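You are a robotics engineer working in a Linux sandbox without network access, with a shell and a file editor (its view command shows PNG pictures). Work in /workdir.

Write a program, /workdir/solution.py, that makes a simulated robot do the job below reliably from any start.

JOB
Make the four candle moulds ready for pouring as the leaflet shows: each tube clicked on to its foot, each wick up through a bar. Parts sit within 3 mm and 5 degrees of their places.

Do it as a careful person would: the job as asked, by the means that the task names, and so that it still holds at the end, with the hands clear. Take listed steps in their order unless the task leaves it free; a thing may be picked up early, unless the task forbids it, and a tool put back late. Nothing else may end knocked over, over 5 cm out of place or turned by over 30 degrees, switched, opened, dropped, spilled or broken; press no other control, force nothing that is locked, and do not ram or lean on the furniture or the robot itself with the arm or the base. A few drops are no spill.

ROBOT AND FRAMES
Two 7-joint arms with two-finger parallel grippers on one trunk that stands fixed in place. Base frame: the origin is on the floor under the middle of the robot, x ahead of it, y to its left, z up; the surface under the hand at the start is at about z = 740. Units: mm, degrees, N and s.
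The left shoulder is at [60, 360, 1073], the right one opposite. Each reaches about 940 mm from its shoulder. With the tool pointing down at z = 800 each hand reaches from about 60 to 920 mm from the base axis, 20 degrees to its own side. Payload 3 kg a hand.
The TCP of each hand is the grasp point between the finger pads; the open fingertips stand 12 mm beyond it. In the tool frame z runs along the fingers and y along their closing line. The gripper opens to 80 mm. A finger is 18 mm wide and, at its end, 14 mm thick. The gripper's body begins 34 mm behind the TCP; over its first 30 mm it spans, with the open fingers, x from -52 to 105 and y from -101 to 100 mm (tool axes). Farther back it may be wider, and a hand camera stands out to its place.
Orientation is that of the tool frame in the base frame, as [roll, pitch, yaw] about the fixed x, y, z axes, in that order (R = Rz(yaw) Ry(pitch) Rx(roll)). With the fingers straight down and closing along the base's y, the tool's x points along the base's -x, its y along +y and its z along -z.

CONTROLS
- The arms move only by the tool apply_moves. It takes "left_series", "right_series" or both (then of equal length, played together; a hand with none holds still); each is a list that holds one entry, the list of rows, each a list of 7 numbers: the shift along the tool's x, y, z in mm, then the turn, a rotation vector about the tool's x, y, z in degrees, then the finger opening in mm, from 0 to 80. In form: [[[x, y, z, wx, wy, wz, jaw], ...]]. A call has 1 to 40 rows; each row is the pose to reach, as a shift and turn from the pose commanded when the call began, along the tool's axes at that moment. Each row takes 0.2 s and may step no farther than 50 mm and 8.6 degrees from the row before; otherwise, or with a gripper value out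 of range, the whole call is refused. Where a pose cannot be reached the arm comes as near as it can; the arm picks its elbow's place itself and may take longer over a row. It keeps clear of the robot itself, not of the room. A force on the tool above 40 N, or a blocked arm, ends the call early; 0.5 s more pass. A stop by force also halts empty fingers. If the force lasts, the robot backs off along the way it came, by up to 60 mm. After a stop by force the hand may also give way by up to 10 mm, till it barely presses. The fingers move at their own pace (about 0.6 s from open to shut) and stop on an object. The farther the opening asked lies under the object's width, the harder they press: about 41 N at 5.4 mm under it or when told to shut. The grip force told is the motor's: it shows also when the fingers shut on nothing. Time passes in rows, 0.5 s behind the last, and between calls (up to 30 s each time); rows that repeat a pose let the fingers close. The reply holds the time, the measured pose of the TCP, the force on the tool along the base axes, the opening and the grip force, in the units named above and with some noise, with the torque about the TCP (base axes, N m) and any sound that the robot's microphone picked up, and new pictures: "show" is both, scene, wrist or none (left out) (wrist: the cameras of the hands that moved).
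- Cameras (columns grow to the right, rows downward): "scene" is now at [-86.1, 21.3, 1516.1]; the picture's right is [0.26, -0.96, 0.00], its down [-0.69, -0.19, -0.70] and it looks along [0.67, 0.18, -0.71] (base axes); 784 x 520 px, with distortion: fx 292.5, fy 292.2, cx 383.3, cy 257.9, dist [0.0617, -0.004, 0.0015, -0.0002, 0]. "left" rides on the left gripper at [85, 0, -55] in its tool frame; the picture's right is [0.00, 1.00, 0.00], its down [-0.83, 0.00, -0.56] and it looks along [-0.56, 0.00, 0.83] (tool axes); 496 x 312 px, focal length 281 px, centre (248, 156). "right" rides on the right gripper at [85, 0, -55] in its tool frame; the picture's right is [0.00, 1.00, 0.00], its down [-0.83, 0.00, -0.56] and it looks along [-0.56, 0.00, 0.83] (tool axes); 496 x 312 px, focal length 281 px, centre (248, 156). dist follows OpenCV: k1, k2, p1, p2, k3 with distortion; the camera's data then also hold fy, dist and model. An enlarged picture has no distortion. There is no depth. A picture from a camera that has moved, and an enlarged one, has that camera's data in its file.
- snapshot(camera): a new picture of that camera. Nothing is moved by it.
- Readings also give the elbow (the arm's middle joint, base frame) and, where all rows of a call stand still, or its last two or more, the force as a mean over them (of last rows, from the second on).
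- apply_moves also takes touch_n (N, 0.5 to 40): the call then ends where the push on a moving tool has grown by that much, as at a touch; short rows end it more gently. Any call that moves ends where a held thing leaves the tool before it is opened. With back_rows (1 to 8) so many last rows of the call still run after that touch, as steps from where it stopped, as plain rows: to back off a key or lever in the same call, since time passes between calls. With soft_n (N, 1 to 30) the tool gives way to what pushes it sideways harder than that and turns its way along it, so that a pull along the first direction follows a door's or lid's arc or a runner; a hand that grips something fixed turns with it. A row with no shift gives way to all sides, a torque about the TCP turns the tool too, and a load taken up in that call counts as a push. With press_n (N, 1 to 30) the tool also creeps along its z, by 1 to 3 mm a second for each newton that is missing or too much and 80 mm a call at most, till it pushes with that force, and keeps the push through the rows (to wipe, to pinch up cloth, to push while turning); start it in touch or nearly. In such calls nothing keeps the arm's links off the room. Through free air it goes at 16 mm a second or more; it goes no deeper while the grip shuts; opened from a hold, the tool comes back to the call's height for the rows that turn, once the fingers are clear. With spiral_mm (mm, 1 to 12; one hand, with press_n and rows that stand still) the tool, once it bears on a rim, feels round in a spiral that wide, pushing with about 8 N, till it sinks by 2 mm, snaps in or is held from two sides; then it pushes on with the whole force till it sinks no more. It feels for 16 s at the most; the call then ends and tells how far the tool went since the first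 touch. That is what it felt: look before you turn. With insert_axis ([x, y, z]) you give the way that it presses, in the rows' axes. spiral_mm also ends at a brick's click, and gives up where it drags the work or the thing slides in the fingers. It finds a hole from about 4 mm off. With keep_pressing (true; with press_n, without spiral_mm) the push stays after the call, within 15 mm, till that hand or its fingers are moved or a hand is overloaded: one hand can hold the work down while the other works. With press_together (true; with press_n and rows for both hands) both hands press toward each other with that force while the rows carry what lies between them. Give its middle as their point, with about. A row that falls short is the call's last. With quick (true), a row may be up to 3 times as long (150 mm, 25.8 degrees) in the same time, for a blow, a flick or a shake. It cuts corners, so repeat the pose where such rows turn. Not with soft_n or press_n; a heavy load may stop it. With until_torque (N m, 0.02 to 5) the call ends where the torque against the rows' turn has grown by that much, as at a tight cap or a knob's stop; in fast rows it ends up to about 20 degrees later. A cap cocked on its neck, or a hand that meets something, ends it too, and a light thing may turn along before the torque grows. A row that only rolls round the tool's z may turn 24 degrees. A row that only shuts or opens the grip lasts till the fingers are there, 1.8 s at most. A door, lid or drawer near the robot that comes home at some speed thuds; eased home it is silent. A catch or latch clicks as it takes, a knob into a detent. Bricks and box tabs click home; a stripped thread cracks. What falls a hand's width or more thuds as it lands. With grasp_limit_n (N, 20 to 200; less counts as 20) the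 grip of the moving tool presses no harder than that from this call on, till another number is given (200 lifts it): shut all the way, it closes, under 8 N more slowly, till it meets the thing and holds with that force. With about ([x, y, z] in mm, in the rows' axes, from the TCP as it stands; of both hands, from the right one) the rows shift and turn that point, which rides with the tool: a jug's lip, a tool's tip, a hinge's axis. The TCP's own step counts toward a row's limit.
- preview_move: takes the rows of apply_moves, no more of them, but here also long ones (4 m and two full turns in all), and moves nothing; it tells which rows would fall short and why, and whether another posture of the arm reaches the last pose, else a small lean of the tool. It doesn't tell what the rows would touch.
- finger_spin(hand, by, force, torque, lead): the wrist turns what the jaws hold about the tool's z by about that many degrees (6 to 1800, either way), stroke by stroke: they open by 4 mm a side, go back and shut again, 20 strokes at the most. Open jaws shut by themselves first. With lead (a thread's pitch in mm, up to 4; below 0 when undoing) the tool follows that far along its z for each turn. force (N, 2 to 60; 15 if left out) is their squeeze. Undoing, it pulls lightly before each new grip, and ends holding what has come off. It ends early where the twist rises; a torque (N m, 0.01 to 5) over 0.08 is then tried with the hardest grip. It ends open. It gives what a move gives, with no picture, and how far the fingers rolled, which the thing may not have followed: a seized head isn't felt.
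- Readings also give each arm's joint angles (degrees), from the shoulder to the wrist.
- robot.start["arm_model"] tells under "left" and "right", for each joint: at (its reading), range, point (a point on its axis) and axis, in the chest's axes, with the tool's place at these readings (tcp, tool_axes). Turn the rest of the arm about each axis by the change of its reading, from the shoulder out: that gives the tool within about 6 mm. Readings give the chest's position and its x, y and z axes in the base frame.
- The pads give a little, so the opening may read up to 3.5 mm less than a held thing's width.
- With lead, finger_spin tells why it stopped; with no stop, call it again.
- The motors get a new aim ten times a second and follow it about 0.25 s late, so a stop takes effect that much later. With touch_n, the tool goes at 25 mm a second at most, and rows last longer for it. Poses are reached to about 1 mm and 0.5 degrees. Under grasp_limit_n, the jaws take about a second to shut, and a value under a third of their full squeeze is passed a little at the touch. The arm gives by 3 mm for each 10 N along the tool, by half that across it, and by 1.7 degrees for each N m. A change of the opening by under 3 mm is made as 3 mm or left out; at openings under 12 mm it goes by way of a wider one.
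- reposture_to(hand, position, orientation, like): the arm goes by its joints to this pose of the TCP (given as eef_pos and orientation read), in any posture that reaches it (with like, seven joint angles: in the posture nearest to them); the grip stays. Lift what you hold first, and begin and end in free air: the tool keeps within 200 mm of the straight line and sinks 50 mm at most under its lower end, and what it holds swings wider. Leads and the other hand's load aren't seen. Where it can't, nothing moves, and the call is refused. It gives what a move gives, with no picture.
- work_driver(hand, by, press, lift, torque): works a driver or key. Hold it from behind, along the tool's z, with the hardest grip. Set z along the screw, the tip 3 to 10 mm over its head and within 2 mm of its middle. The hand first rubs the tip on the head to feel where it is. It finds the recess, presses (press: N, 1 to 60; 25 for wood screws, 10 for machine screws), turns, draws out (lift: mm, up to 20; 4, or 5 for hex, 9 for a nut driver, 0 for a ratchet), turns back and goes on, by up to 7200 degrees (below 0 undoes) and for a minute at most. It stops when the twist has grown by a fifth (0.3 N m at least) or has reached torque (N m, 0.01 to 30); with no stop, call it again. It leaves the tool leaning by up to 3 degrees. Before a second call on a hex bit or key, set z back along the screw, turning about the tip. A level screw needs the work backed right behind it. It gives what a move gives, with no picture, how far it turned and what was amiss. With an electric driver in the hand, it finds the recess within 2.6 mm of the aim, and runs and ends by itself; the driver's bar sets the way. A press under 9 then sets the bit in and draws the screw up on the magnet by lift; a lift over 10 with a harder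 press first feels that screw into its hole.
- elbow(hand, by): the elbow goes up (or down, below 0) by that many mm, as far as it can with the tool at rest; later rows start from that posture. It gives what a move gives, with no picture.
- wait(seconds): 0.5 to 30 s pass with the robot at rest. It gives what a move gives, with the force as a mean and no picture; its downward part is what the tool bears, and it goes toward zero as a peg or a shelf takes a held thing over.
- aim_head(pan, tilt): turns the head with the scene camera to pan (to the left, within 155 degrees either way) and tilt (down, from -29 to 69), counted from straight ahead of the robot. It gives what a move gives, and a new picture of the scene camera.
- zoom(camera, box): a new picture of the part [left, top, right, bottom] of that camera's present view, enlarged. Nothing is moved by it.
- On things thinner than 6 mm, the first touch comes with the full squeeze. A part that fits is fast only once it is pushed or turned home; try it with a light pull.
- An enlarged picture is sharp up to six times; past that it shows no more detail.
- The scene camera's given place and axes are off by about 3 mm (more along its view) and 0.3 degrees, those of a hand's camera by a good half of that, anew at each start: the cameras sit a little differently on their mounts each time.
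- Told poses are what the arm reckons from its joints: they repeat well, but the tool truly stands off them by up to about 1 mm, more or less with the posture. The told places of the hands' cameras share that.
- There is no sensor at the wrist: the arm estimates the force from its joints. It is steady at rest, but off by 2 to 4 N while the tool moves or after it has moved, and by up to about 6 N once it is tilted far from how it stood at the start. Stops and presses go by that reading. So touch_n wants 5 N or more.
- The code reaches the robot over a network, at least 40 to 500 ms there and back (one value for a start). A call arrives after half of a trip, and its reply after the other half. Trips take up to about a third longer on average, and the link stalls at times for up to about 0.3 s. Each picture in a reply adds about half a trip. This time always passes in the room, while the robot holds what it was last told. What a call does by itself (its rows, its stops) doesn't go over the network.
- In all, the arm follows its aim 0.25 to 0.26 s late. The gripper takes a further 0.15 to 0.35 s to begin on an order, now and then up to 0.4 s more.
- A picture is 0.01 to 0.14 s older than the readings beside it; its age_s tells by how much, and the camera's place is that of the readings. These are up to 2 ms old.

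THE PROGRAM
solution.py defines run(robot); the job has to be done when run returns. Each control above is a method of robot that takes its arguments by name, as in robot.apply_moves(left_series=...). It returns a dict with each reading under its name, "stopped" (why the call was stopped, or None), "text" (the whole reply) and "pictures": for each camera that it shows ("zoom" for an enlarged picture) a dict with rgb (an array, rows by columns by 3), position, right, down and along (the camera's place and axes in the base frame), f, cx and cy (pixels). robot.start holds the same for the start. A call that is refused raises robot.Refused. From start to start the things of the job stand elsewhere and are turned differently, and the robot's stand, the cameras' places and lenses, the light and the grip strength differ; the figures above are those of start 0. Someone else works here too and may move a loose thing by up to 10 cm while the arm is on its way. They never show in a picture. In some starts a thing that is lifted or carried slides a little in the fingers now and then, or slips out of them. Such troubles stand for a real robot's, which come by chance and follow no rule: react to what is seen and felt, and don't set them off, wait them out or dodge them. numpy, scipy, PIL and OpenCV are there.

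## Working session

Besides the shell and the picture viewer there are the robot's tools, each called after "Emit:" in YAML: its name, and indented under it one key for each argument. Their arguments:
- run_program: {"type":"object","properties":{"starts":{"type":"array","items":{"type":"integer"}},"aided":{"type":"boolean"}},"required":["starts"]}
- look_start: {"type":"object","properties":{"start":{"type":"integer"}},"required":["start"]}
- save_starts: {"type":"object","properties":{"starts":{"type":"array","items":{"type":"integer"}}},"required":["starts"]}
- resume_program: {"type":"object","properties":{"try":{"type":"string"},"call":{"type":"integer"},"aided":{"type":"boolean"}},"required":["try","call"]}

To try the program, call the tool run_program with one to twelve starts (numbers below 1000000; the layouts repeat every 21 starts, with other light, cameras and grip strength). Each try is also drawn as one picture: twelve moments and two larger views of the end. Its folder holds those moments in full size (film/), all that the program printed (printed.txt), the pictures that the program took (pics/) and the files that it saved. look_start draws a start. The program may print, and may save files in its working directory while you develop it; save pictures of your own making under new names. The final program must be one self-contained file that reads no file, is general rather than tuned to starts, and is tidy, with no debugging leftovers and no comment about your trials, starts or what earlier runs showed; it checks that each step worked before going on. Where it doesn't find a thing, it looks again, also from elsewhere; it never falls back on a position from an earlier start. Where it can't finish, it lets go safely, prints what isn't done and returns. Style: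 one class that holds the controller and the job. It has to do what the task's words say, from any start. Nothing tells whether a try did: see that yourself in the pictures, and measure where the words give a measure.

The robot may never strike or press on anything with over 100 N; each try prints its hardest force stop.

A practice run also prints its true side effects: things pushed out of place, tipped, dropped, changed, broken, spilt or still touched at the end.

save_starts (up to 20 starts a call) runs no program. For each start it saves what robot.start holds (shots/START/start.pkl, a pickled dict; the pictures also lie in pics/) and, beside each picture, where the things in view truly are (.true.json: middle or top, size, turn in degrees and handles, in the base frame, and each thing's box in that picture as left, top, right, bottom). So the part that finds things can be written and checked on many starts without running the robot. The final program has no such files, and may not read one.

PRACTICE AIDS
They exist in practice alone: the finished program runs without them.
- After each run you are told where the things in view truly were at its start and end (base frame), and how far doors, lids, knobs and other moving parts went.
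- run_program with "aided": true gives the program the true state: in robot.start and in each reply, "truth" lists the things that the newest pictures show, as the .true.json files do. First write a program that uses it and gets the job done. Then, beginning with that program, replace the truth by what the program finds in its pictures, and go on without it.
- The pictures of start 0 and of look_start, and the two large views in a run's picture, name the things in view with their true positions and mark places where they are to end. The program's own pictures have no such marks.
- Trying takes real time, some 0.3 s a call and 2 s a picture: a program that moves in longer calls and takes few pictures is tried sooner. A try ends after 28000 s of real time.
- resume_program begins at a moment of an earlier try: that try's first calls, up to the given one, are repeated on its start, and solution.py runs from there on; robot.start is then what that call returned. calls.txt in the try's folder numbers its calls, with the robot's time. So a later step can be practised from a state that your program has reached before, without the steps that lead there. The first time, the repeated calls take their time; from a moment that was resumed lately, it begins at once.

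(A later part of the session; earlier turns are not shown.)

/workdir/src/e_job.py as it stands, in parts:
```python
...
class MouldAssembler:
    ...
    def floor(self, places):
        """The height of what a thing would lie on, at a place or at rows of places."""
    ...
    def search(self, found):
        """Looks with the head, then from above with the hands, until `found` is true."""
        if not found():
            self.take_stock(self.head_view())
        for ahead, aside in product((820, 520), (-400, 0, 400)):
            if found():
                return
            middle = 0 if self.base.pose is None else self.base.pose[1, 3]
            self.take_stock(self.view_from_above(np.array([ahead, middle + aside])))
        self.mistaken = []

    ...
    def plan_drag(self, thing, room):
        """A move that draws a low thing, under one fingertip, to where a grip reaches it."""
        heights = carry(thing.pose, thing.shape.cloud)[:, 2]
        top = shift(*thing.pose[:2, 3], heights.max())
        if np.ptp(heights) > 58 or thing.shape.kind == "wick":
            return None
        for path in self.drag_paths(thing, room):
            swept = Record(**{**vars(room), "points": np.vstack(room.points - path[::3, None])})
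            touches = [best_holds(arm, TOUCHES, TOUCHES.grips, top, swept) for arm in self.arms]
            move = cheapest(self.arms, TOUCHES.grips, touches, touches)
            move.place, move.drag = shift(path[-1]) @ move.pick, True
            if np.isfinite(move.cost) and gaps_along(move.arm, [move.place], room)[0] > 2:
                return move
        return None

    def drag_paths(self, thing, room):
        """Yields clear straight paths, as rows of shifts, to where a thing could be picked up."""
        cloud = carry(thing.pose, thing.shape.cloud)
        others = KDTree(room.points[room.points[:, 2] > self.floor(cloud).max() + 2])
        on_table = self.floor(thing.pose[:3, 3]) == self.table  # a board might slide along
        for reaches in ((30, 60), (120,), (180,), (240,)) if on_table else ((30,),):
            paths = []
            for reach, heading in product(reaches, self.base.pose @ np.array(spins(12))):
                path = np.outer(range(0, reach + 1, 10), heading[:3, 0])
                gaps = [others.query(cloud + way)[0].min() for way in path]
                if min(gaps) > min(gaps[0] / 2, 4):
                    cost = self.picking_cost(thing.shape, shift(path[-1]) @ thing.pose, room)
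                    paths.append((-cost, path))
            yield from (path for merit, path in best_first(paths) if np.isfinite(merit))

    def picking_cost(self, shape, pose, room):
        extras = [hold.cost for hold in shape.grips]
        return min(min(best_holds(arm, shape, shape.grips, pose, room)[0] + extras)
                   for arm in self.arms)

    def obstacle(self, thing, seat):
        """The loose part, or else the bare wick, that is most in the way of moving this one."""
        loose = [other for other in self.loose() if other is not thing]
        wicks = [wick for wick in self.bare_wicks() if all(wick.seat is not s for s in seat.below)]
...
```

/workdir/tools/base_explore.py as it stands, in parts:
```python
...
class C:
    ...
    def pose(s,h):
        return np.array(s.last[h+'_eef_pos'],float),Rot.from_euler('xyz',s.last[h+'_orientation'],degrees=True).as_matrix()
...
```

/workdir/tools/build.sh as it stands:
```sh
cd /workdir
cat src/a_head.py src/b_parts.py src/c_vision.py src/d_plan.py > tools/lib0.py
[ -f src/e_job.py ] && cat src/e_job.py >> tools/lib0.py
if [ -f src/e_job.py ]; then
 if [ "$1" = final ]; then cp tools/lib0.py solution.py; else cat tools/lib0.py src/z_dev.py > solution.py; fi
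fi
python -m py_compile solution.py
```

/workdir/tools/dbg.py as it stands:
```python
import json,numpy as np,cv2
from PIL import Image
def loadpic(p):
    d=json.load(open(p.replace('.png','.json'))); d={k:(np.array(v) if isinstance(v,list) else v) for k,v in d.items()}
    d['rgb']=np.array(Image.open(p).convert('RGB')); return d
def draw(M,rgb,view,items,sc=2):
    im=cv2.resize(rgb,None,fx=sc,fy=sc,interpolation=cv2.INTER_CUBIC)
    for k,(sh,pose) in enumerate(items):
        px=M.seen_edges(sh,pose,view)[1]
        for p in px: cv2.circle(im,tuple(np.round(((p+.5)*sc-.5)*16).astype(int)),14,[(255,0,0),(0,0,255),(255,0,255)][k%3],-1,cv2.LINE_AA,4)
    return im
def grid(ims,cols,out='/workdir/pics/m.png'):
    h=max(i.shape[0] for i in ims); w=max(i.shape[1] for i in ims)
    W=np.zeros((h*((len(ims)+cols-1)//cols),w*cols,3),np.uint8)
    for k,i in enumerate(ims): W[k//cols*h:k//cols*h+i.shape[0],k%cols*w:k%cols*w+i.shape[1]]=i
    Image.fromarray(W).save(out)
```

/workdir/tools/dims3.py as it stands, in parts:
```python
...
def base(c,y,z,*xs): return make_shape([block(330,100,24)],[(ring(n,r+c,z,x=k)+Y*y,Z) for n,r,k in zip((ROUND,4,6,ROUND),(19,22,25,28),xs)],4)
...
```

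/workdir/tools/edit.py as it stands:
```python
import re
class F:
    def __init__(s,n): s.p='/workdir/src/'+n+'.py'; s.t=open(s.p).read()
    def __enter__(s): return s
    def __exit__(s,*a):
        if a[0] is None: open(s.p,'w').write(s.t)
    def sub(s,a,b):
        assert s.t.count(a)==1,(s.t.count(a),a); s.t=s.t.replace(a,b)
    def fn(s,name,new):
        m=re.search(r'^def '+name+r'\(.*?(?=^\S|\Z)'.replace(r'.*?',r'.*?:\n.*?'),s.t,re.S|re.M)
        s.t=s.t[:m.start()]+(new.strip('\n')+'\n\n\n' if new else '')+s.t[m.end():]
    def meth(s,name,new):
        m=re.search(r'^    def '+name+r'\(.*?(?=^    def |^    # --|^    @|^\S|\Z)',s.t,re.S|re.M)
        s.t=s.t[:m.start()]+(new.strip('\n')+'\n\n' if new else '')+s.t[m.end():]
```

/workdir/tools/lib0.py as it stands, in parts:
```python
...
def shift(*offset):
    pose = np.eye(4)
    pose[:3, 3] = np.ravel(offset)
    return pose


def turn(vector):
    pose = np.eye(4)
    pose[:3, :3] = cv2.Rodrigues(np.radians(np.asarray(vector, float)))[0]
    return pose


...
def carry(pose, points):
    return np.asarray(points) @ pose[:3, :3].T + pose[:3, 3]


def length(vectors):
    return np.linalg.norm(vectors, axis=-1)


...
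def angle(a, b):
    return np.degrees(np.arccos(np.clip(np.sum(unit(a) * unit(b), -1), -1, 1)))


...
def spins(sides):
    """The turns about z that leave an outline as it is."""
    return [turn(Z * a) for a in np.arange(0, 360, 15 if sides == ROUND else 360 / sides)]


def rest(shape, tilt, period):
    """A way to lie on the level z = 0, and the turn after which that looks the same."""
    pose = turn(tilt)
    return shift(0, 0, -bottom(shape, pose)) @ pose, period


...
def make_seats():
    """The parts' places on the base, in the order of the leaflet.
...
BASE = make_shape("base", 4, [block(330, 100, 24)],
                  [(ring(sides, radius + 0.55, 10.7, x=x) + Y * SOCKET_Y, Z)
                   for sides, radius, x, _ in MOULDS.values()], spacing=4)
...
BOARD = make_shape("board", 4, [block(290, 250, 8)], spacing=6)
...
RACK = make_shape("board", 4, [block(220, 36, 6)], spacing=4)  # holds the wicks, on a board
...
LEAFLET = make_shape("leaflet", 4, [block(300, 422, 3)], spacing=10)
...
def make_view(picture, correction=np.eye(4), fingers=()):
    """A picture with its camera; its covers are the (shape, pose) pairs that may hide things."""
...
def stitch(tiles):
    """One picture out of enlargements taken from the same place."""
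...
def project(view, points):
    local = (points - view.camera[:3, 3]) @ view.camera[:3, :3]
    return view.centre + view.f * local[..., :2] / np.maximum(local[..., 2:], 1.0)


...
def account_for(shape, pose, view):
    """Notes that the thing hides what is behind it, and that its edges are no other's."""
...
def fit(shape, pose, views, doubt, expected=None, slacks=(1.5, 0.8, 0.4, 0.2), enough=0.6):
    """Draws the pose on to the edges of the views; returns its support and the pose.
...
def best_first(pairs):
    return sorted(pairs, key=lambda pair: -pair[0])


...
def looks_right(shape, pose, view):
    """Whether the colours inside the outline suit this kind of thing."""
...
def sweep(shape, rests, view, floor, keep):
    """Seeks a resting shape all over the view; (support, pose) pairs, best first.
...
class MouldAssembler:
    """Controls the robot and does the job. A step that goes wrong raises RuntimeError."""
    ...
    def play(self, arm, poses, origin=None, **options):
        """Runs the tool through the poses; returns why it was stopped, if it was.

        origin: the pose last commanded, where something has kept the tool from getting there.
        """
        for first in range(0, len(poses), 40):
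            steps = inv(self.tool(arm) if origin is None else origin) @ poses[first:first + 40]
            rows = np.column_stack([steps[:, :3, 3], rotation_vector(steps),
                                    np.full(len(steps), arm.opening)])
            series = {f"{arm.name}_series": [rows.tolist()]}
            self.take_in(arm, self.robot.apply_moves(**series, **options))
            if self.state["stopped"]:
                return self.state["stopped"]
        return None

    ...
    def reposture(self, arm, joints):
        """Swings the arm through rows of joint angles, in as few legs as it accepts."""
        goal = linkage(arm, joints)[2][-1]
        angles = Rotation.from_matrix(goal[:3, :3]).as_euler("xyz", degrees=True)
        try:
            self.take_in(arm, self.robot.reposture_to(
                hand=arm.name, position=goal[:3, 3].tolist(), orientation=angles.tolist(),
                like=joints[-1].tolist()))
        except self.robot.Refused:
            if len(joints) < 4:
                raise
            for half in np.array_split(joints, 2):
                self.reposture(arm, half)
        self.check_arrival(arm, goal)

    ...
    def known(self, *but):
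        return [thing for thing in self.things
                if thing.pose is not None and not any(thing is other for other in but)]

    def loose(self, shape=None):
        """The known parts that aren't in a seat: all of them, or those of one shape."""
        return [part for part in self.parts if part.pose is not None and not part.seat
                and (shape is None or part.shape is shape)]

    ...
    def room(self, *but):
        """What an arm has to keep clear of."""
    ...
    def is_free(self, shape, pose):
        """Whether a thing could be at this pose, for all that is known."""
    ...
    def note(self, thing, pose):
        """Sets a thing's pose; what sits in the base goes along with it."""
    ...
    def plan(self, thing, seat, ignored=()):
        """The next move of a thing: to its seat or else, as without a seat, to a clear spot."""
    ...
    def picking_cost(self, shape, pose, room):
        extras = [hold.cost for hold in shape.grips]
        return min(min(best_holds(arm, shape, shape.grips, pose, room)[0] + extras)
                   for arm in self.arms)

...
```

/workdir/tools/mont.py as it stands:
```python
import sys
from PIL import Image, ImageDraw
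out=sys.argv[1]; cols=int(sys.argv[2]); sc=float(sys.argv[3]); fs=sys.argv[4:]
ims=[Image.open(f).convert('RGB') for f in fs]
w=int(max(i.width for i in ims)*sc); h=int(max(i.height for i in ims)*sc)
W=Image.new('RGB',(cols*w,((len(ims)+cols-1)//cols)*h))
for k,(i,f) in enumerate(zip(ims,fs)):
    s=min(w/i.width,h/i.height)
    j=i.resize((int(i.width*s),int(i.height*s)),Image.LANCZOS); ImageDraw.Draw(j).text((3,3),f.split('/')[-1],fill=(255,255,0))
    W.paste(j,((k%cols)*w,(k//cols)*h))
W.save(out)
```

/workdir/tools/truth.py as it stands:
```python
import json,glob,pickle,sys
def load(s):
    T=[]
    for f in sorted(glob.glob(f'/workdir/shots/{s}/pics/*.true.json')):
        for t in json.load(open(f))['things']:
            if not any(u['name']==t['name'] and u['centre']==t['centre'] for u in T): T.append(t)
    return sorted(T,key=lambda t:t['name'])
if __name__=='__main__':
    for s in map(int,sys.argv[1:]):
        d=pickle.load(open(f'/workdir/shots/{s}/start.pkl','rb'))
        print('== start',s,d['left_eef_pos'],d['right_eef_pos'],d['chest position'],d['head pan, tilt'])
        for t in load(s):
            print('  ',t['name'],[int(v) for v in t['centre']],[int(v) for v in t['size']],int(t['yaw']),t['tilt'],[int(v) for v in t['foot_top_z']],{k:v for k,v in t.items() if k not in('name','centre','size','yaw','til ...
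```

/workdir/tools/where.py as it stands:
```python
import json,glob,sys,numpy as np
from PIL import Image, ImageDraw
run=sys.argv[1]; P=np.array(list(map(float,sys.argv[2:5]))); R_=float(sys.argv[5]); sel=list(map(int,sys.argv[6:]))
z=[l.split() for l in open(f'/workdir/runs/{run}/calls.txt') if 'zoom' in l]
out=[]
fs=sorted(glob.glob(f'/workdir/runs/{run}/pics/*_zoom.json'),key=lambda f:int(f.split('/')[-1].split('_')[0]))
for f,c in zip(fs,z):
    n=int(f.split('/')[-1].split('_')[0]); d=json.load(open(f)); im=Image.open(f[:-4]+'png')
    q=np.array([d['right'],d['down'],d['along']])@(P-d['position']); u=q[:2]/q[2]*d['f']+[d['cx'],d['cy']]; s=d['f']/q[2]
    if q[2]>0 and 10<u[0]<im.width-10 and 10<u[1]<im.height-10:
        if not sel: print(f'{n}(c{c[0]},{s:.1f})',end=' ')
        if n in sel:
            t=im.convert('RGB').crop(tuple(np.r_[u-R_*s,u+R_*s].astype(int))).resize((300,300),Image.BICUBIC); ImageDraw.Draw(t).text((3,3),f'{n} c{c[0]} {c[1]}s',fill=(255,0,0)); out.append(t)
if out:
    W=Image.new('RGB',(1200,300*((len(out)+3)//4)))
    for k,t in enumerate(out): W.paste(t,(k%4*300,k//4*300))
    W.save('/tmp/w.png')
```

View /tmp/w.png

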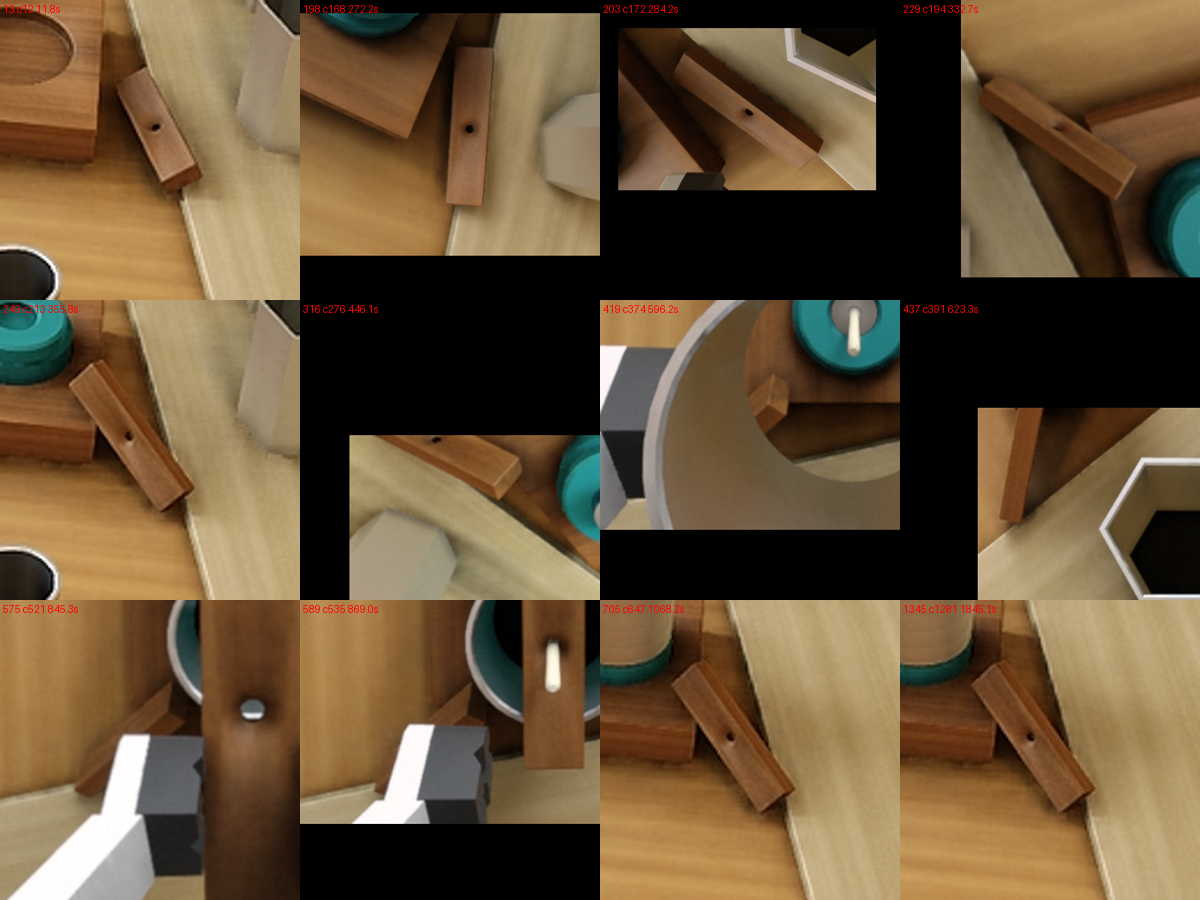

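```bash
cd /workdir && sed -n 160,200p runs/042_start257/calls.txt | sed 's/apply_moves/mv/; s/reposture_to/rp/; s/ s / /' | tr '\n' ';'; P=runs/042_start257/pics; python tools/mont.py /tmp/m1.png 4 0.62 $(ls $P/*_zoom.png | awk -F/ '{n=$NF+0; if(n>=196&&n<=234)print}')
```

```text
160 253.3 mv;161 254.6 mv;162 256.5 mv;163 260.7 mv;164 264.8 rp;165 266.1 mv;166 270.5 rp;167 272.0 mv;168 272.2 zoom;169 279.0 mv;170 279.2 zoom;171 284.0 mv;172 284.2 zoom;173 285.5 mv;174 287.2 mv;175 290.2 mv;176 298.9 mv;177 300.1 mv;178 301.7 mv;179 306.2 mv;180 309.7 rp;181 311.0 mv;182 315.4 rp;183 317.7 mv;184 317.9 zoom;185 319.7 mv;186 323.3 rp;187 324.6 mv;188 327.5 rp;189 330.4 rp;190 331.7 mv;191 331.9 zoom;192 332.2 zoom;193 332.5 zoom;194 332.7 zoom;195 335.8 mv;196 335.9 zoom;197 336.2 zoom;198 336.5 zoom;199 336.8 zoom;200 341.6 rp;
```

View /tmp/m1.png

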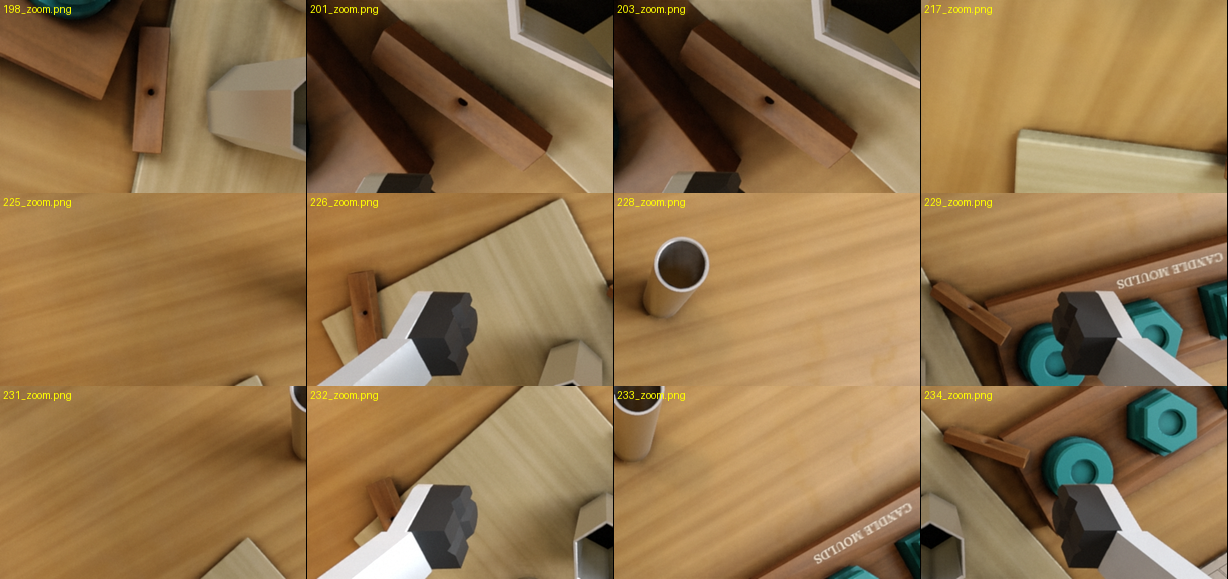

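```bash
cd /workdir && sed -n '/^def rest/,/^def [a-z]*_shape/p' src/b_parts.py | head -40; sed -n '/^def bar_shape/,/^def make_seats/p' src/b_parts.py; grep -n "rests" src/b_parts.py
```

```text
def rest(shape, tilt, period):
    """A way to lie on the level z = 0, and the turn after which that looks the same."""
    pose = turn(tilt)
    return shift(0, 0, -bottom(shape, pose)) @ pose, period


def grip(point, lean, width, cost=0.0, across=0, skew=0):
    """The tool in a part's frame: pads on the point, leaning about their closing line.

    across turns that line about the part's z; skew about its x, which only does for lying parts.
    """
    tool = turn(Z * across) @ shift(point) @ turn(X * skew) @ turn(Y * lean) @ FLIP
    span = width + abs(skew) * 0.7
    return Record(tool=tool @ shift(0, 0, -3), cost=cost, skew=skew, width=width,
                  least=max(width - 4.5, 0.4), most=span + 2.5,
                  ajar=min(max(span + 6, 15), 80), wide=min(span + 12, 80))


def fingertip(lean, side):
    """The open hand with the tip of one finger on the origin, and the other a little higher."""
    tool = turn(X * 8 * side) @ turn(Y * lean) @ FLIP
    tips = carry(tool, list(product((-8, 8), (-52, -42, 42, 52), [12])))
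    lowest = tips[tips[:, 2] < tips[:, 2].min() + 3]
    return Record(tool=shift(-lowest.mean(0)) @ tool, cost=0, skew=0, width=80, wide=80, ajar=80)


def pad_reach(lean):
    """How far a leaning pad reaches below its middle."""
    return 3 + 6 * (abs(np.sin(np.radians(lean))) + abs(np.cos(np.radians(lean))))


def foot_shape(sides, radius):
def bar_shape():
    hole = [(ring(ROUND, 2.15, 1.6 * side), side * Z) for side in (1, -1)]
    shape = make_shape("bar", 4, [block(73.6, 17.65, 9.9)], hole, spacing=2)
    shape.twins = spins(2) + [FLIP @ spin for spin in spins(2)]
    shape.rests = [rest(shape, X * 0, 180)]
    shape.odd_rests = [rest(shape, X * 32, 360), rest(shape, X * 90, 180)]
    shape.grips = [grip((x, 0, pad_reach(a) - 3.2), a, 18, abs(x) / 40)
                   for x in (0, -14, 14, -27, 27) for a in LEANS if abs(a) <= 50]
    shape.grips += [grip(Z * (pad_reach(a) - depth), a, width, cost, across)
                    for depth, width, cost, across in ((0.5, 18, 2, 0), (3.2, 74, 3, 90),
                                                       (0.5, 74, 5, 90))
                    for a in LEANS if abs(a) <= 60]
    shape.grips += [grip(X * 9 * np.sign(a), a, 74, 4, 90) for a in LEANS if 50 <= abs(a) <= 110]
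    for hold in shape.grips:  # seen end on, a bar doesn't show how it sits in the fingers
        eye = carry(hold.tool, HAND_CAMERA)
        hold.cost += max(abs(np.degrees(np.arctan2(eye[0], length(eye[1:])))) - 30, 0) ** 2 / 250
    return shape


def make_seats():
9:SHOULDER = 17.5      # where the tube rests, over the foot's bottom
10:RECESS_FLOOR = 22.0  # where the wick's tab rests, over the foot's bottom
60:    shape.rests = [rest(shape, X * 0, 360 / sides)]
61:    shape.odd_rests = [rest(shape, X * 90, 360), rest(shape, X * 180, 360 / sides),
86:    shape.rests = [rest(shape, X * 0, 360 / sides)]
87:    shape.odd_rests = [rest(shape, X * 90, 180)] + [rest(shape, X * a, 360) for a in (28, 58)]
104:    shape.rests = [rest(shape, X * 0, 9)]
105:    shape.odd_rests = [rest(shape, X * a, 360) for a in (94.5, 104, 114)]  # the tab may lie high
118:    shape.rests = [rest(shape, X * 0, 180)]
119:    shape.odd_rests = [rest(shape, X * 32, 360), rest(shape, X * 90, 180)]
171:BASE.rests, BASE.twins = [rest(BASE, X * 0, 360)], spins(1)
173:BOARD.rests = [rest(BOARD, X * 0, 180)]
175:RACK.rests = [(shift(0, 0, 11), 180)]
178:LEAFLET.rests = [rest(LEAFLET, Y * -60, 80)]
```

```bash
cd /workdir && cat > tools/prop.py <<'E'
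import sys; sys.path.insert(0,'/workdir/tools')
from replay import *
from dbg import loadpic
R='/workdir/runs/042_start257/pics/'
fs=sorted(glob.glob(R+'*_zoom.png'),key=lambda f:int(f.split('/')[-1].split('_')[0]))
import json
meta={int(f.split('/')[-1].split('_')[0]):(f,json.load(open(f[:-3]+'json'))) for f in fs}
def mosaic(n):
    p=meta[n][1]['position']; t=[loadpic(f) for k,(f,d) in meta.items() if abs(k-n)<12 and length(np.array(d['position'])-p)<1 and np.allclose(d['right'],meta[n][1]['right'],atol=.01)]
    return stitch(t)
def job(late):
    j=MouldAssembler.__new__(MouldAssembler); j.table=740.; j.seats=make_seats(); j.mistaken=[]
    sh=[BASE,LEAFLET,BOARD,BOARD,RACK]+sorted((s.shape for s in j.seats),key=lambda s:s.kind!='tube')
    j.things=[Record(shape=s,pose=None,seat=None,tries=0) for s in sh]; j.base,j.leaflet,j.parts=*j.things[:2],j.things[5:]
    f=sorted(glob.glob('/workdir/runs/*_start5/things.pkl'))[-1]
    old=pickle.load(open(f,'rb'))
    for t,p in zip(j.things[:4],old): t.pose=p
    for s in j.seats[:15 if late else 4]:
        t=[t for t in j.parts if t.shape is s.shape and t.pose is None][0]; t.seat=s; j.note(t,j.base.pose@s.pose)
    return j
if __name__=='__main__':
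    ims=[]
    for n in (229,234,249,705,1345):
        j=job(n>600); pic=mosaic(n); v=make_view(pic); bar=j.seats[-1].shape
        for t in j.known(): account_for(t.shape,t.pose,v)
        for name,rs in [('odd',bar.odd_rests)]+[('Y%d'%a,[rest(bar,Y*a,360)]) for a in (20,)]:
            t0=time.time(); r=sweep(bar,rs,v,j.floor,10)
            print(n,name,'%.1fs'%(time.time()-t0),[(round(s,2),p[:3,3].round().astype(int).tolist(),round(angle(p[:3,2],Z)),j.is_free(bar,p)) for s,p in r[:2]])
        best=best_first(fit(bar,shift(714,-52,764)@turn(Z*43)@turn(Y*-a)@turn(X*b),[v],(8,8,1,10,10,10),slacks=(4,2.5,1.5,.8,.5)) for a in (10,20,30) for b in (-40,-20,0,20,40))[0]
        print('   truth fit',round(best[0],2),best[1][:3,3],Rotation.from_matrix(best[1][:3,:3]).as_euler('xyz',True),looks_right(bar,best[1],v),j.is_free(bar,best[1]))
        im=draw(M,pic['rgb'],v,[(bar,best[1])],2); u=(project(v,best[1][:3,3])*2).astype(int); ims.append(im[max(u[1]-130,0):u[1]+130,max(u[0]-130,0):u[0]+130])
    grid(ims,5)
E
python tools/prop.py 2>&1 | sed 's/np.float64//g'
```

```text
229 odd 0.5s [((0.46), [647, -293, 757], 25, True), ((0.38), [715, -55, 749], 90, True)]
229 Y20 0.3s [((0.36), [711, -52, 757], 21, True), ((0.3), [644, -287, 764], 24, True)]
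   truth fit 0.44 [710.02 -52.38 764.  ] [ 51.15 -22.4   44.11] True True
234 odd 0.5s [((0.41), [748, -166, 757], 86, True), ((0.34), [527, -6, 749], 95, True)]
234 Y20 0.3s [((0.32), [647, -335, 757], 19, True), ((0.23), [841, -38, 757], 20, True)]
   truth fit 0.37 [709.52 -51.66 763.85] [ 56.15 -13.62  43.09] True True
249 odd 2.4s [((0.56), [768, -340, 749], 39, True), ((0.56), [676, 452, 757], 41, True)]
249 Y20 1.3s [((0.7), [399, 7, 757], 20, True), ((0.53), [645, -285, 765], 19, True)]
   truth fit 0.57 [721.5  -44.28 764.08] [-31.56 -27.34  47.28] True True
705 odd 2.0s [((0.55), [711, 9, 773], 40, True), ((0.55), [680, 430, 757], 42, True)]
705 Y20 1.2s [((0.47), [727, -45, 757], 20, False), ((0.39), [482, 897, 757], 19, False)]
   truth fit 0.6 [721.6  -45.04 764.1 ] [-29.84 -26.71  45.5 ] True True
1345 odd 2.1s [((0.59), [722, 123, 773], 41, True), ((0.56), [712, 9, 773], 40, True)]
1345 Y20 1.2s [((0.47), [727, -45, 757], 20, False), ((0.44), [484, 894, 757], 25, False)]
   truth fit 0.61 [721.6  -45.06 764.11] [-29.8  -26.69  45.46] True True
```

View /workdir/pics/m.png

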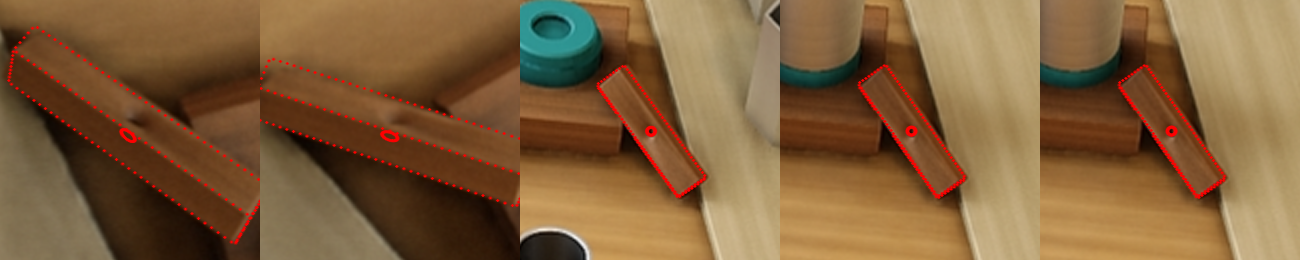

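```bash
cd /workdir && for f in $(grep -l press_n runs/*/log.txt); do echo "$f $(grep -c press_n $f)"; done | tr '\n' ';'; echo; ls -d runs/*_start5; tools/sec 5 'wick of the wide' | grep -vE 'track|in_hand|height|settle' | cut -c1-175 | head -32
```

```text
runs/016_start0/log.txt 1;runs/016_start15/log.txt 1;runs/016_start16/log.txt 1;runs/016_start5/log.txt 1;runs/020_start19/log.txt 1;runs/022_start24/log.txt 6;runs/025_start142/log.txt 1;
runs/006_start5
runs/015_start5
runs/016_start5
runs/018_start5
== wick of the wide mould t205 call 149 cpu25
 plan left cost8.1 RELAY w74 pick [863 159 756 20 10 -185] place [401 -1 756 20 0 1] 3.0s
 identify bar 0.87 [864 158.7 745.4] t0.0 y67.6 d[-0.3 0.5 0] r[0 0 -0.3] E[1 0.7 0.4] y-113 t0 #046
 plan left cost9.5 RELAY w74 pick [863 159 756 20 11 -185] place [401 -1 756 20 0 1] 3.1s
 fit bar 0.92 [863.9 158.7 745.4] t0.0 y67.6 d[0 0 0] r[0 0 0] E[0.9 0.7 0.4] y-113 t0 #048
 c157 l 13 T12} at [863.7 159.2 755.4] d[0.7 0.1 -0.4] r[0 -0.1 -0.1] F [-0.5 1.8 0.2] gap 79.5 
 c158 l 2 at [863.7 159.2 755.2] d[0 0 -0.2] r[0 0 0] F [-0.4 1.8 0.2] gap 73.1 
 c165 l 11 T7} at [400.2 -0.5 755.1] d[-0.1 -0.2 7.1] r[-0.3 -0.1 -0.1] F [0.5 -1.4 2.7] gap 73.1 part z745.6 TOUCH 
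 c166 l 2 at [400.1 -0.5 755.1] d[-0.1 0 0] r[0 0 0] F [0.8 -1.3 1.8] gap 79.9 
 plan left cost0.1 direct w3 pick [705 360 830 -10 -1 14] place [771 8 869 -10 0 -4] 0.6s
 identify wick 0.64 [706.6 364.7 806.5] t0.0 y-4.0 d[1.1 4.7 11] r[0 0 0] E[1.6 0.7 0.5] y-80 t0 #050
 plan left cost0.1 direct w3 pick [706 365 841 -10 0 -6] place [771 8 869 -10 0 -4] 0.6s
 fit wick 0.69 [706.5 364.8 806.5] t0.0 y-4.0 d[0 0 0] r[0 0 0] E[1.5 0.8 0.5] y-80 t0 #052
 c175 l 13 T12} at [706.5 364.4 841] d[0.5 -0.4 -0.4] r[-0.1 -0.1 0] F [-0.7 0.7 0.6] gap 15.3 
 c176 l 2 at [706.5 364.4 841.1] d[0 0 0.1] r[0 0 0] F [-0.6 0.5 0.6] gap 2.7 
 c182 l 3 at [767.4 9.2 890.9] d[0.3 -0.8 5.1] r[0 0.1 0.1] F [-1.9 1.3 7.1] gap 2.4 part z850.5 
 TEXT ["left joints allow a turn about the tool's z of: [230.0 -140.0]"]
 c183 l 2 at [767.6 9.7 890.7] d[0.5 -0.3 4.9] r[-0.3 -0.6 0.1] F [-1.9 0.6 12.4] gap 2.5 part z850.4 
 TEXT ["left joints allow a turn about the tool's z of: [230.0 -140.0]"]
!!! c149 wick of the wide mould: the left arm did not arrive (out of reach)
 at c183 None []
 c184 l 5 at [767.7 10.3 969.9] d[0.1 0.6 -10] r[0.3 0.7 0] F [-1.7 1.2 0.2] gap 2.5 part z929.5 
 TEXT ["left joints allow a turn about the tool's z of: [230.0 -140.0]"]
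 c190 l 12 T7} at [475.1 -119.6 849.1] d[-0.1 -0.9 8.5] r[0.1 -0.1 0] F [-0.4 1.1 0.6] gap 2.5 part z800.1 TOUCH 
 c191 l 2 at [475.1 -119.6 849] d[0 0 -0.1] r[0 0 0] F [-0.3 0.9 -0.3] gap 15.5 
 stock c198 #056 
 stock c204 #057 
```

```bash
cd /workdir && python tools/where.py 037_start215 733 -64 751 70; echo; sed -n '/^def clearance/,/^def best_holds/p' src/d_plan.py
```

```text
13(c12,1.1) 32(c28,1.8) 50(c43,1.1) 119(c101,2.9) 256(c224,1.7) 258(c226,1.8) 263(c230,2.2) 358(c319,2.0) 377(c337,2.5) 423(c379,1.8) 516(c468,3.2) 519(c470,4.8) 546(c496,1.1) 551(c501,1.2) 561(c510,1.7) 569(c518,1.8) 
def clearance(tool, opening, balls, room):
    """The gap between the arm and the room; the fingertips alone may come close from above."""
    boxes = hand_boxes(opening)
    floors = box_floors(tool, boxes, Z)
    tips = floors[:FINGER_BOXES].min() - 0.5
    if tips < room.table:
        return 0.0
    points = room.points[room.points[:, 2] > min(tips, floors[FINGER_BOXES:].min() - 25)]
    local = (points - tool[:3, 3]) @ tool[:3, :3]
    local[:, 1] = np.abs(local[:, 1])
    near = np.all((local > (-78, -1, -300)) & (local < (135, 128, 37)), 1)
    outside = np.maximum(boxes[:, 0] - local[near, None], local[near, None] - boxes[:, 1])
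    gaps = length(np.maximum(outside, 0))
    gaps[points[near, 2] < tips, :FINGER_BOXES] = np.inf
    high = points[points[:, 2] > balls[:, 2].min() - BALL - 25]
    return min(gaps.min(initial=25), floors[FINGER_BOXES:].min() - room.table,
               box_floors(tool, boxes, room.wall[:3]).min() - room.wall[3],
               length(high[:, None] - balls).min(initial=np.inf) - BALL,
               balls[:, 2].min() - BALL - room.table)


def ways_out(tool, picking):
    """Shifts of the tool that have to be clear: up and, for picking, back along the fingers."""
    return [*np.outer((0, 25, 55, 110), Z), *np.outer((-25, -55, -95) * picking, tool[:3, 2])]


def best_holds(arm, shape, grips, pose, room, picking=True):
```

```bash
cd /workdir && for r in 016_start0 016_start15 016_start16 016_start5 020_start19 025_start142; do echo "## $r"; grep -vE 'track|in_hand|height|settle|TEXT' runs/$r/log.txt | grep -B3 -A3 press_n | grep -E ' fit |identify|press_n|!!!' | sed 's/  */ /g; s/{.*}//' | cut -c1-130; done; echo; tools/lg 5 | grep -B1 -A3 'identify bar.*\[73[0-9]' | cut -c1-150 | head -12
```

```text
## 016_start0
 identify foot 0.75 [947.8 340.5 758.6] tilt8.9 yaw-33.0 d[-0.1 -0.3 -0.1] r[-0.1 -0. 0.1] TRUE err[-0.2 -0.5 0.6] yaw-122 tilt9 #
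 c92 l 22  at [857.8 295.5 790.9] d[2.1 0.6 3. ] r[ 0.5 -1. -0.1] F [2.4, 1.3, 7.0] gap 80.0 
!!! c84 foot of the square mould: the left arm did not arrive (out of reach)
## 016_start15
 identify foot 0.80 [880.5 688.7 761.8] tilt0.0 yaw22.5 d[-7.3 -5.4 7.7] r[ 1.1 -1. 27. ] TRUE err[-0.5 0.7 0.8] yaw49 tilt0 #005
 c32 l 22  at [796.4 635.8 791.5] d[-0.7 -0. -0.2] r[ 0.3 -0.3 -0. ] F [4.3, -2.5, 7.7] gap 80.0 
 identify foot 0.80 [819.7 671.9 761.4] tilt0.0 yaw31.5 d[-0.2 -0.7 -0.6] r[-0. 0. 9.] TRUE err[ 0.7 -0.1 0.4] yaw49 tilt0 #007
## 016_start16
 identify foot 0.74 [935.4 447.2 753.5] tilt0.0 yaw-45.8 d[ 2.9 1.2 -0.8] r[ 1.7 -1.3 0.8] TRUE err[0.4 1.2 0.5] yaw134 tilt0 #021
 c84 l 12  at [873.2 426.4 783.3] d[ 0.6 0.4 -0.9] r[ 0.4 -0.8 -0.1] F [2.7, -2.0, 5.6] gap 80.0 
!!! c74 foot of the square mould: the left arm did not arrive (out of reach)
## 016_start5
 identify bar 0.74 [734.6 -62.7 748.6] tilt28.5 yaw-161.4 d[-2.2 1.6 -2.8] r[ 0.3 -1. -0. ] TRUE err[ 1.6 1.3 -2.4] yaw19 tilt28 #
 c411 r 22  at [633.7 -65.7 768. ] d[ 1.6 0.7 -0.5] r[ 0. -0.6 -0. ] F [3.4, -1.6, 6.6] gap 79.9 
 identify bar 0.87 [679.9 -72.4 743.8] tilt9.5 yaw-167.5 d[ 3.8 5.7 -7. ] r[18.8 2.4 -6.5] TRUE err[ 0.9 -2.4 -1.2] yaw13 tilt0 #1
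## 020_start19
 fit wick 0.67 [736.3 147.6 785.2] tilt77.3 yaw1.8 d[0.2 0. 0. ] r[-0. 0. 0.1] TRUE err[-0.7 -0.4 -0.8] yaw174 tilt77 #153
 c576 l 11  at [720.7 146.6 790.4] d[ 0.2 0.6 -13.8] r[-0.1 0.3 -0.3] F [-0.7, -0.9, 2.3] gap 79.4 
 identify wick 0.49 [748.4 150.5 764.5] tilt82.7 yaw3.3 d[-11.1 -16.5 -20.7] r[5.4 0.5 2.5] TRUE err[-1.6 5.5 -5.5] yaw-3 tilt94 #
## 025_start142
 fit foot 0.84 [935.1 446.1 753.2] tilt0.0 yaw-46.2 d[0.1 0.2 0. ] r[ 0. -0. -0.] TRUE err[0.1 0.1 0.2] yaw134 tilt0 #028
 c100 l 21  at [872.5 467.4 783.2] d[ 0.7 -1.9 0. ] r[-0.3 -0.3 -0.2] F [0.3, -0.9, 6.8] gap 80.0 
 identify foot 0.88 [904.9 496.6 753.2] tilt0.0 yaw-46.1 d[-1. 0.7 -0. ] r[-0. 0. 0.] TRUE err[-0.1 -0.4 0.2] yaw134 tilt0 #029

 plan right cost7.1 RELAY w80 pick [765 -98 784 0 -2 -18] place [735 -106 784 0 -3 -17] 3.6s
 identify bar 0.72 [734.1 -64.3 751.3] tilt28.4 yaw18.9 d[0.4 1.5 -1.6] r[1 -2.3 -1.3] E[1.1 -0.3 0.3] yaw19 tilt28 #130
 plan right cost7.5 RELAY w80 pick [691 -53 781 0 1 -54] place [661 -61 781 0 2 -54] 3.8s
 settle bar 0.64 [733.9 -64.3 751.7] tilt28.6 yaw19.1 d[-0.2 0 0.3] r[-0.3 0.4 0.2] E[0.9 -0.3 0.7] yaw19 tilt28 #131
 fit bar 0.62 [733.7 -64.1 751.7] tilt28.6 yaw19.2 d[-0.2 0.2 0] r[0 0 0.1] E[0.7 -0.1 0.7] yaw19 tilt28 #132
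--
 plan right cost13.1 RELAY w74 pick [732 -60 759 30 10 73] place [561 119 759 30 9 61] 3.9s
 identify bar 0.93 [731.2 -57.6 745.4] tilt0.0 yaw11.6 d[-0.4 1 0] r[0 0 -0.3] E[0.2 -0.6 0.4] yaw12 tilt0 #172
 plan right cost13.3 RELAY w74 pick [731 -59 759 30 10 73] place [561 119 759 30 9 61] 3.8s
 settle bar 0.90 [731.2 -57.6 745.4] tilt0.0 yaw11.8 d[0 0 0] r[0 0 0.1] E[0.2 -0.6 0.4] yaw12 tilt0 #173
 fit bar 0.88 [731.3 -57.6 745.4] tilt0.0 yaw11.8 d[0 0 0] r[0 0 0.1] E[0.3 -0.6 0.4] yaw12 tilt0 #174
```

```bash
cd /workdir && cat tools/mock.py | head -30; cat > /tmp/l5.py <<'E'
import sys; sys.path.insert(0,'/workdir/tools')
from replay import *
st=pickle.load(open('/workdir/shots/5/start.pkl','rb'))
j=MouldAssembler(Record(start=st))
old=pickle.load(open('/workdir/runs/018_start5/things.pkl','rb')); print(len(old),len(j.things))
th=j.things if len(old)==len(j.things) else j.things[:4]+j.things[5:]
for t,p in zip(th,old): t.pose=p
for s in j.seats[:4]:
    t=j.loose(s.shape)[0]; t.seat=s; j.note(t,j.base.pose@s.pose)
bar=min(j.loose(j.seats[-1].shape),key=lambda t:length(t.pose[:2,3]-(733,-64)))
rng=np.random.default_rng(0)
for k in range(5):
    bar.pose=shift(rng.normal(0,.5,3))@shift(733.7,-64.1,751.5)@turn(Z*19)@turn(X*-28.5)
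    now,later=j.room(*j.loose()),j.room(*j.loose())
    later.points=np.vstack([now.points]+[carry(j.base.pose@s.pose,s.shape.cloud) for s in j.seats[:12]])
    m=j.plan(bar,None)
    print([round(float(j.picking_cost(bar.shape,bar.pose,r)),1) for r in (j.room(bar),now,later)],m and (m.drag,round(m.cost,1),(m.place-m.pick)[:3,3].round()))
E
python /tmp/l5.py
```

```text
import os; os.environ['OMP_NUM_THREADS']='1'
import sys; sys.path.insert(0,'/workdir/tools')
import pickle,time
import lib0 as M
from lib0 import *
from truth import load
for n in ('identify','settle','in_hand','track','fit'): setattr(M,n,lambda s,p,*a,**k:(.9,p))
M.support=lambda *a,**k:.9
class Rob:
    Refused=KeyError
    def reposture_to(s,hand,position,orientation,like): return {hand+'_eef_pos':position,hand+'_orientation':orientation,hand+'_joint angles':like,'stopped':None,'text':''}
class Mock(MouldAssembler):
    def play(s,arm,poses,**o):
        st,q=postures(arm,np.array(poses)); p=poses[-1]
        if not np.isfinite(st).all(): s.out.append('!reach(%s)'%sys._getframe(3).f_code.co_name)
        s.state.update(s.robot.reposture_to(arm.name,p[:3,3],Rotation.from_matrix(p[:3,:3]).as_euler('xyz',degrees=True),q[-1]))
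        s.state[arm.name+'_finger_gap']=arm.opening or s.mv.grip.width-.6; s.state['text']='heard: snap'
    def lower(s,arm,goal,force): s.clicked=True; s.play(arm,[goal@inv(arm.held)]); return 0
    def drag(s,t,m): t.pose=m.goal; s.play(m.arm,[shift(40*Z)@m.place]); s.out.append('DRAG%s'%(m.place-m.pick)[:2,3].round())
    def close_up(s,*a): return Record(fingers=[])
    def approach(s,t,seat):
        s.mv=m=super().approach(t,seat); s.out.append((t.shape.kind[0]+'>')*(t.shape is not s.cur.shape)+'%s%.0f/%.0f'%(m.arm.name[0] if m.seat else m.arm.name[0].upper(),angle(m.pick[:3,2],-Z),angle(m.place[:3,2],-Z))+('(%.0f)'%m.cost if m.cost>3 else '')+('w%.0f'%m.grip.width if abs(m.grip.width-t.shape.grips[0].width)>1 else '')); return m
def scene(s):
    r=Rob(); r.start=pickle.load(open(f'/workdir/shots/{s}/start.pkl','rb')); j=Mock(r); j.out=[]
    for a in j.arms: a.eye=make_view(r.start['pictures'][a.name]); a.eye.camera=inv(j.tool(a))@a.eye.camera
    def put(name,pose):
        n=name.split(); k=n[-1]
        sh=BASE if k=='base' else LEAFLET if k=='leaf' else BOARD if k=='board' else [x.shape for x in j.seats if x.shape.kind==k and (k in('wick','bar') or 'the '+n[0][:2] in x.name)][0]
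        c=[t for t in j.things if t.shape is sh and t.pose is None]
        if c: c[0].pose=pose
20 21
[inf, inf, inf] (True, np.float64(1.1), array([-52., -30.,   0.]))
[inf, inf, inf] (True, np.float64(1.1), array([-52., -30.,   0.]))
[inf, inf, inf] (True, np.float64(1.3), array([-52., -30.,   0.]))
[inf, inf, inf] (True, np.float64(1.2), array([-52., -30.,   0.]))
[inf, inf, inf] (True, np.float64(1.3), array([-52., -30.,   0.]))
```

```bash
cd /workdir && grep -n "odd_rests" src/a_head.py src/e_job.py; sed -n '/^def make_shape/,/^def /p' src/a_head.py | tail -14
python - <<'E'
import sys; sys.path.insert(0,'tools')
from edit import F
with F('e_job') as f:
    f.meth('drag_paths','''
    def drag_paths(self, thing, room):
        """Yields clear straight paths, as rows of shifts, to where a thing could be picked up.

        Paths against a board's edge, where the thing may jam or tip, come last.
        """
        cloud, uphill = carry(thing.pose, thing.shape.cloud), []
        others = KDTree(room.points[room.points[:, 2] > self.floor(cloud).max() + 2])
        on_table = cloud[:, 2].min() < self.table + 4  # a board might slide along
        for reaches in ((30, 60), (120,), (180,), (240,)) if on_table else ((30,),):
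            paths = []
            for reach, heading in product(reaches, self.base.pose @ np.array(spins(12))):
                path = np.outer(range(0, reach + 1, 10), heading[:3, 0])
                gaps = [others.query(cloud + way)[0].min() for way in path]
                if min(gaps) <= min(gaps[0] / 2, 4):
                    continue
                cost = self.picking_cost(thing.shape, shift(path[-1]) @ thing.pose, room)
                sunk = np.mean(self.floor(cloud + path[:, None]) > cloud[:, 2] + 2, 1)
                if np.isfinite(cost):
                    (uphill if sunk.max() > sunk[0] + 0.04 else paths).append((-cost, path))
            yield from (path for _, path in best_first(paths))
        yield from (path for _, path in sorted(best_first(uphill), key=lambda pair: len(pair[1])))
''')
    f.sub('''        for ahead, aside in product((820, 520), (-400, 0, 400)):
''','''        for ahead, aside in [*product((820, 520), (-400, 0, 400)), (670, -200), (670, 200)]:
''')
E
bash tools/build.sh; sed -i 's/range(5)/range(6)/; s/^    now,later=/    if k==3:\n        for s in j.seats[4:12]:\n            t=j.loose(s.shape)[0]; t.seat=s; j.note(t,j.base.pose@s.pose)\n    now,later=/' /tmp/l5.py; time python /tmp/l5.py
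```

```text
src/a_head.py:112:                  corners=corners, radius=length(corners).max(), odd_rests=[])
src/e_job.py:300:            rests = shape.rests if usual else shape.odd_rests
src/e_job.py:453:        for poses in self.stops(thing, shape.rests, shape.odd_rests[:1]):
src/e_job.py:740:        for poses in self.stops(thing, shape.rests, shape.odd_rests):
        planes = np.dstack([walls, np.sum(walls * rings[:-1], -1)]).reshape(-1, 4)
        hulls.append(np.vstack([planes, [*-Z, -rings[0, 0, 2]], [*Z, rings[-1, 0, 2]]]))
        cloud.append(surface_points(rings, hulls[-1]))
    for corners, normal in marks:
        for a, b in zip(corners, np.roll(corners, -1, 0)):
            edges += edge_samples(a, b, normal, normal, spacing)
    corners = np.vstack([np.reshape(rings, (-1, 3)) for rings in bodies])
    cloud = np.vstack([corners, np.array(edges)[:, :3], *cloud])
    cloud = cloud[np.unique(np.round(cloud / (4 + spacing / 2)), axis=0, return_index=True)[1]]
    return Record(kind=kind, sides=sides, edges=np.array(edges), hulls=hulls, cloud=cloud,
                  corners=corners, radius=length(corners).max(), odd_rests=[])


def surface_points(rings, hull):
20 21
[inf, inf, inf] (True, np.float64(1.7), array([-120.,   -1.,    0.]))
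[inf, inf, inf] (True, np.float64(1.7), array([-120.,   -1.,    0.]))
[inf, inf, inf] (True, np.float64(1.8), array([-120.,   -1.,    0.]))
[inf, inf, inf] (True, np.float64(0.2), array([-120.,   -1.,    0.]))
[inf, inf, inf] (True, np.float64(0.2), array([-120.,   -1.,    0.]))
[inf, inf, inf] (True, np.float64(0.2), array([-120.,   -1.,    0.]))
real	0m34.748s
user	0m33.781s
sys	0m0.614s
```

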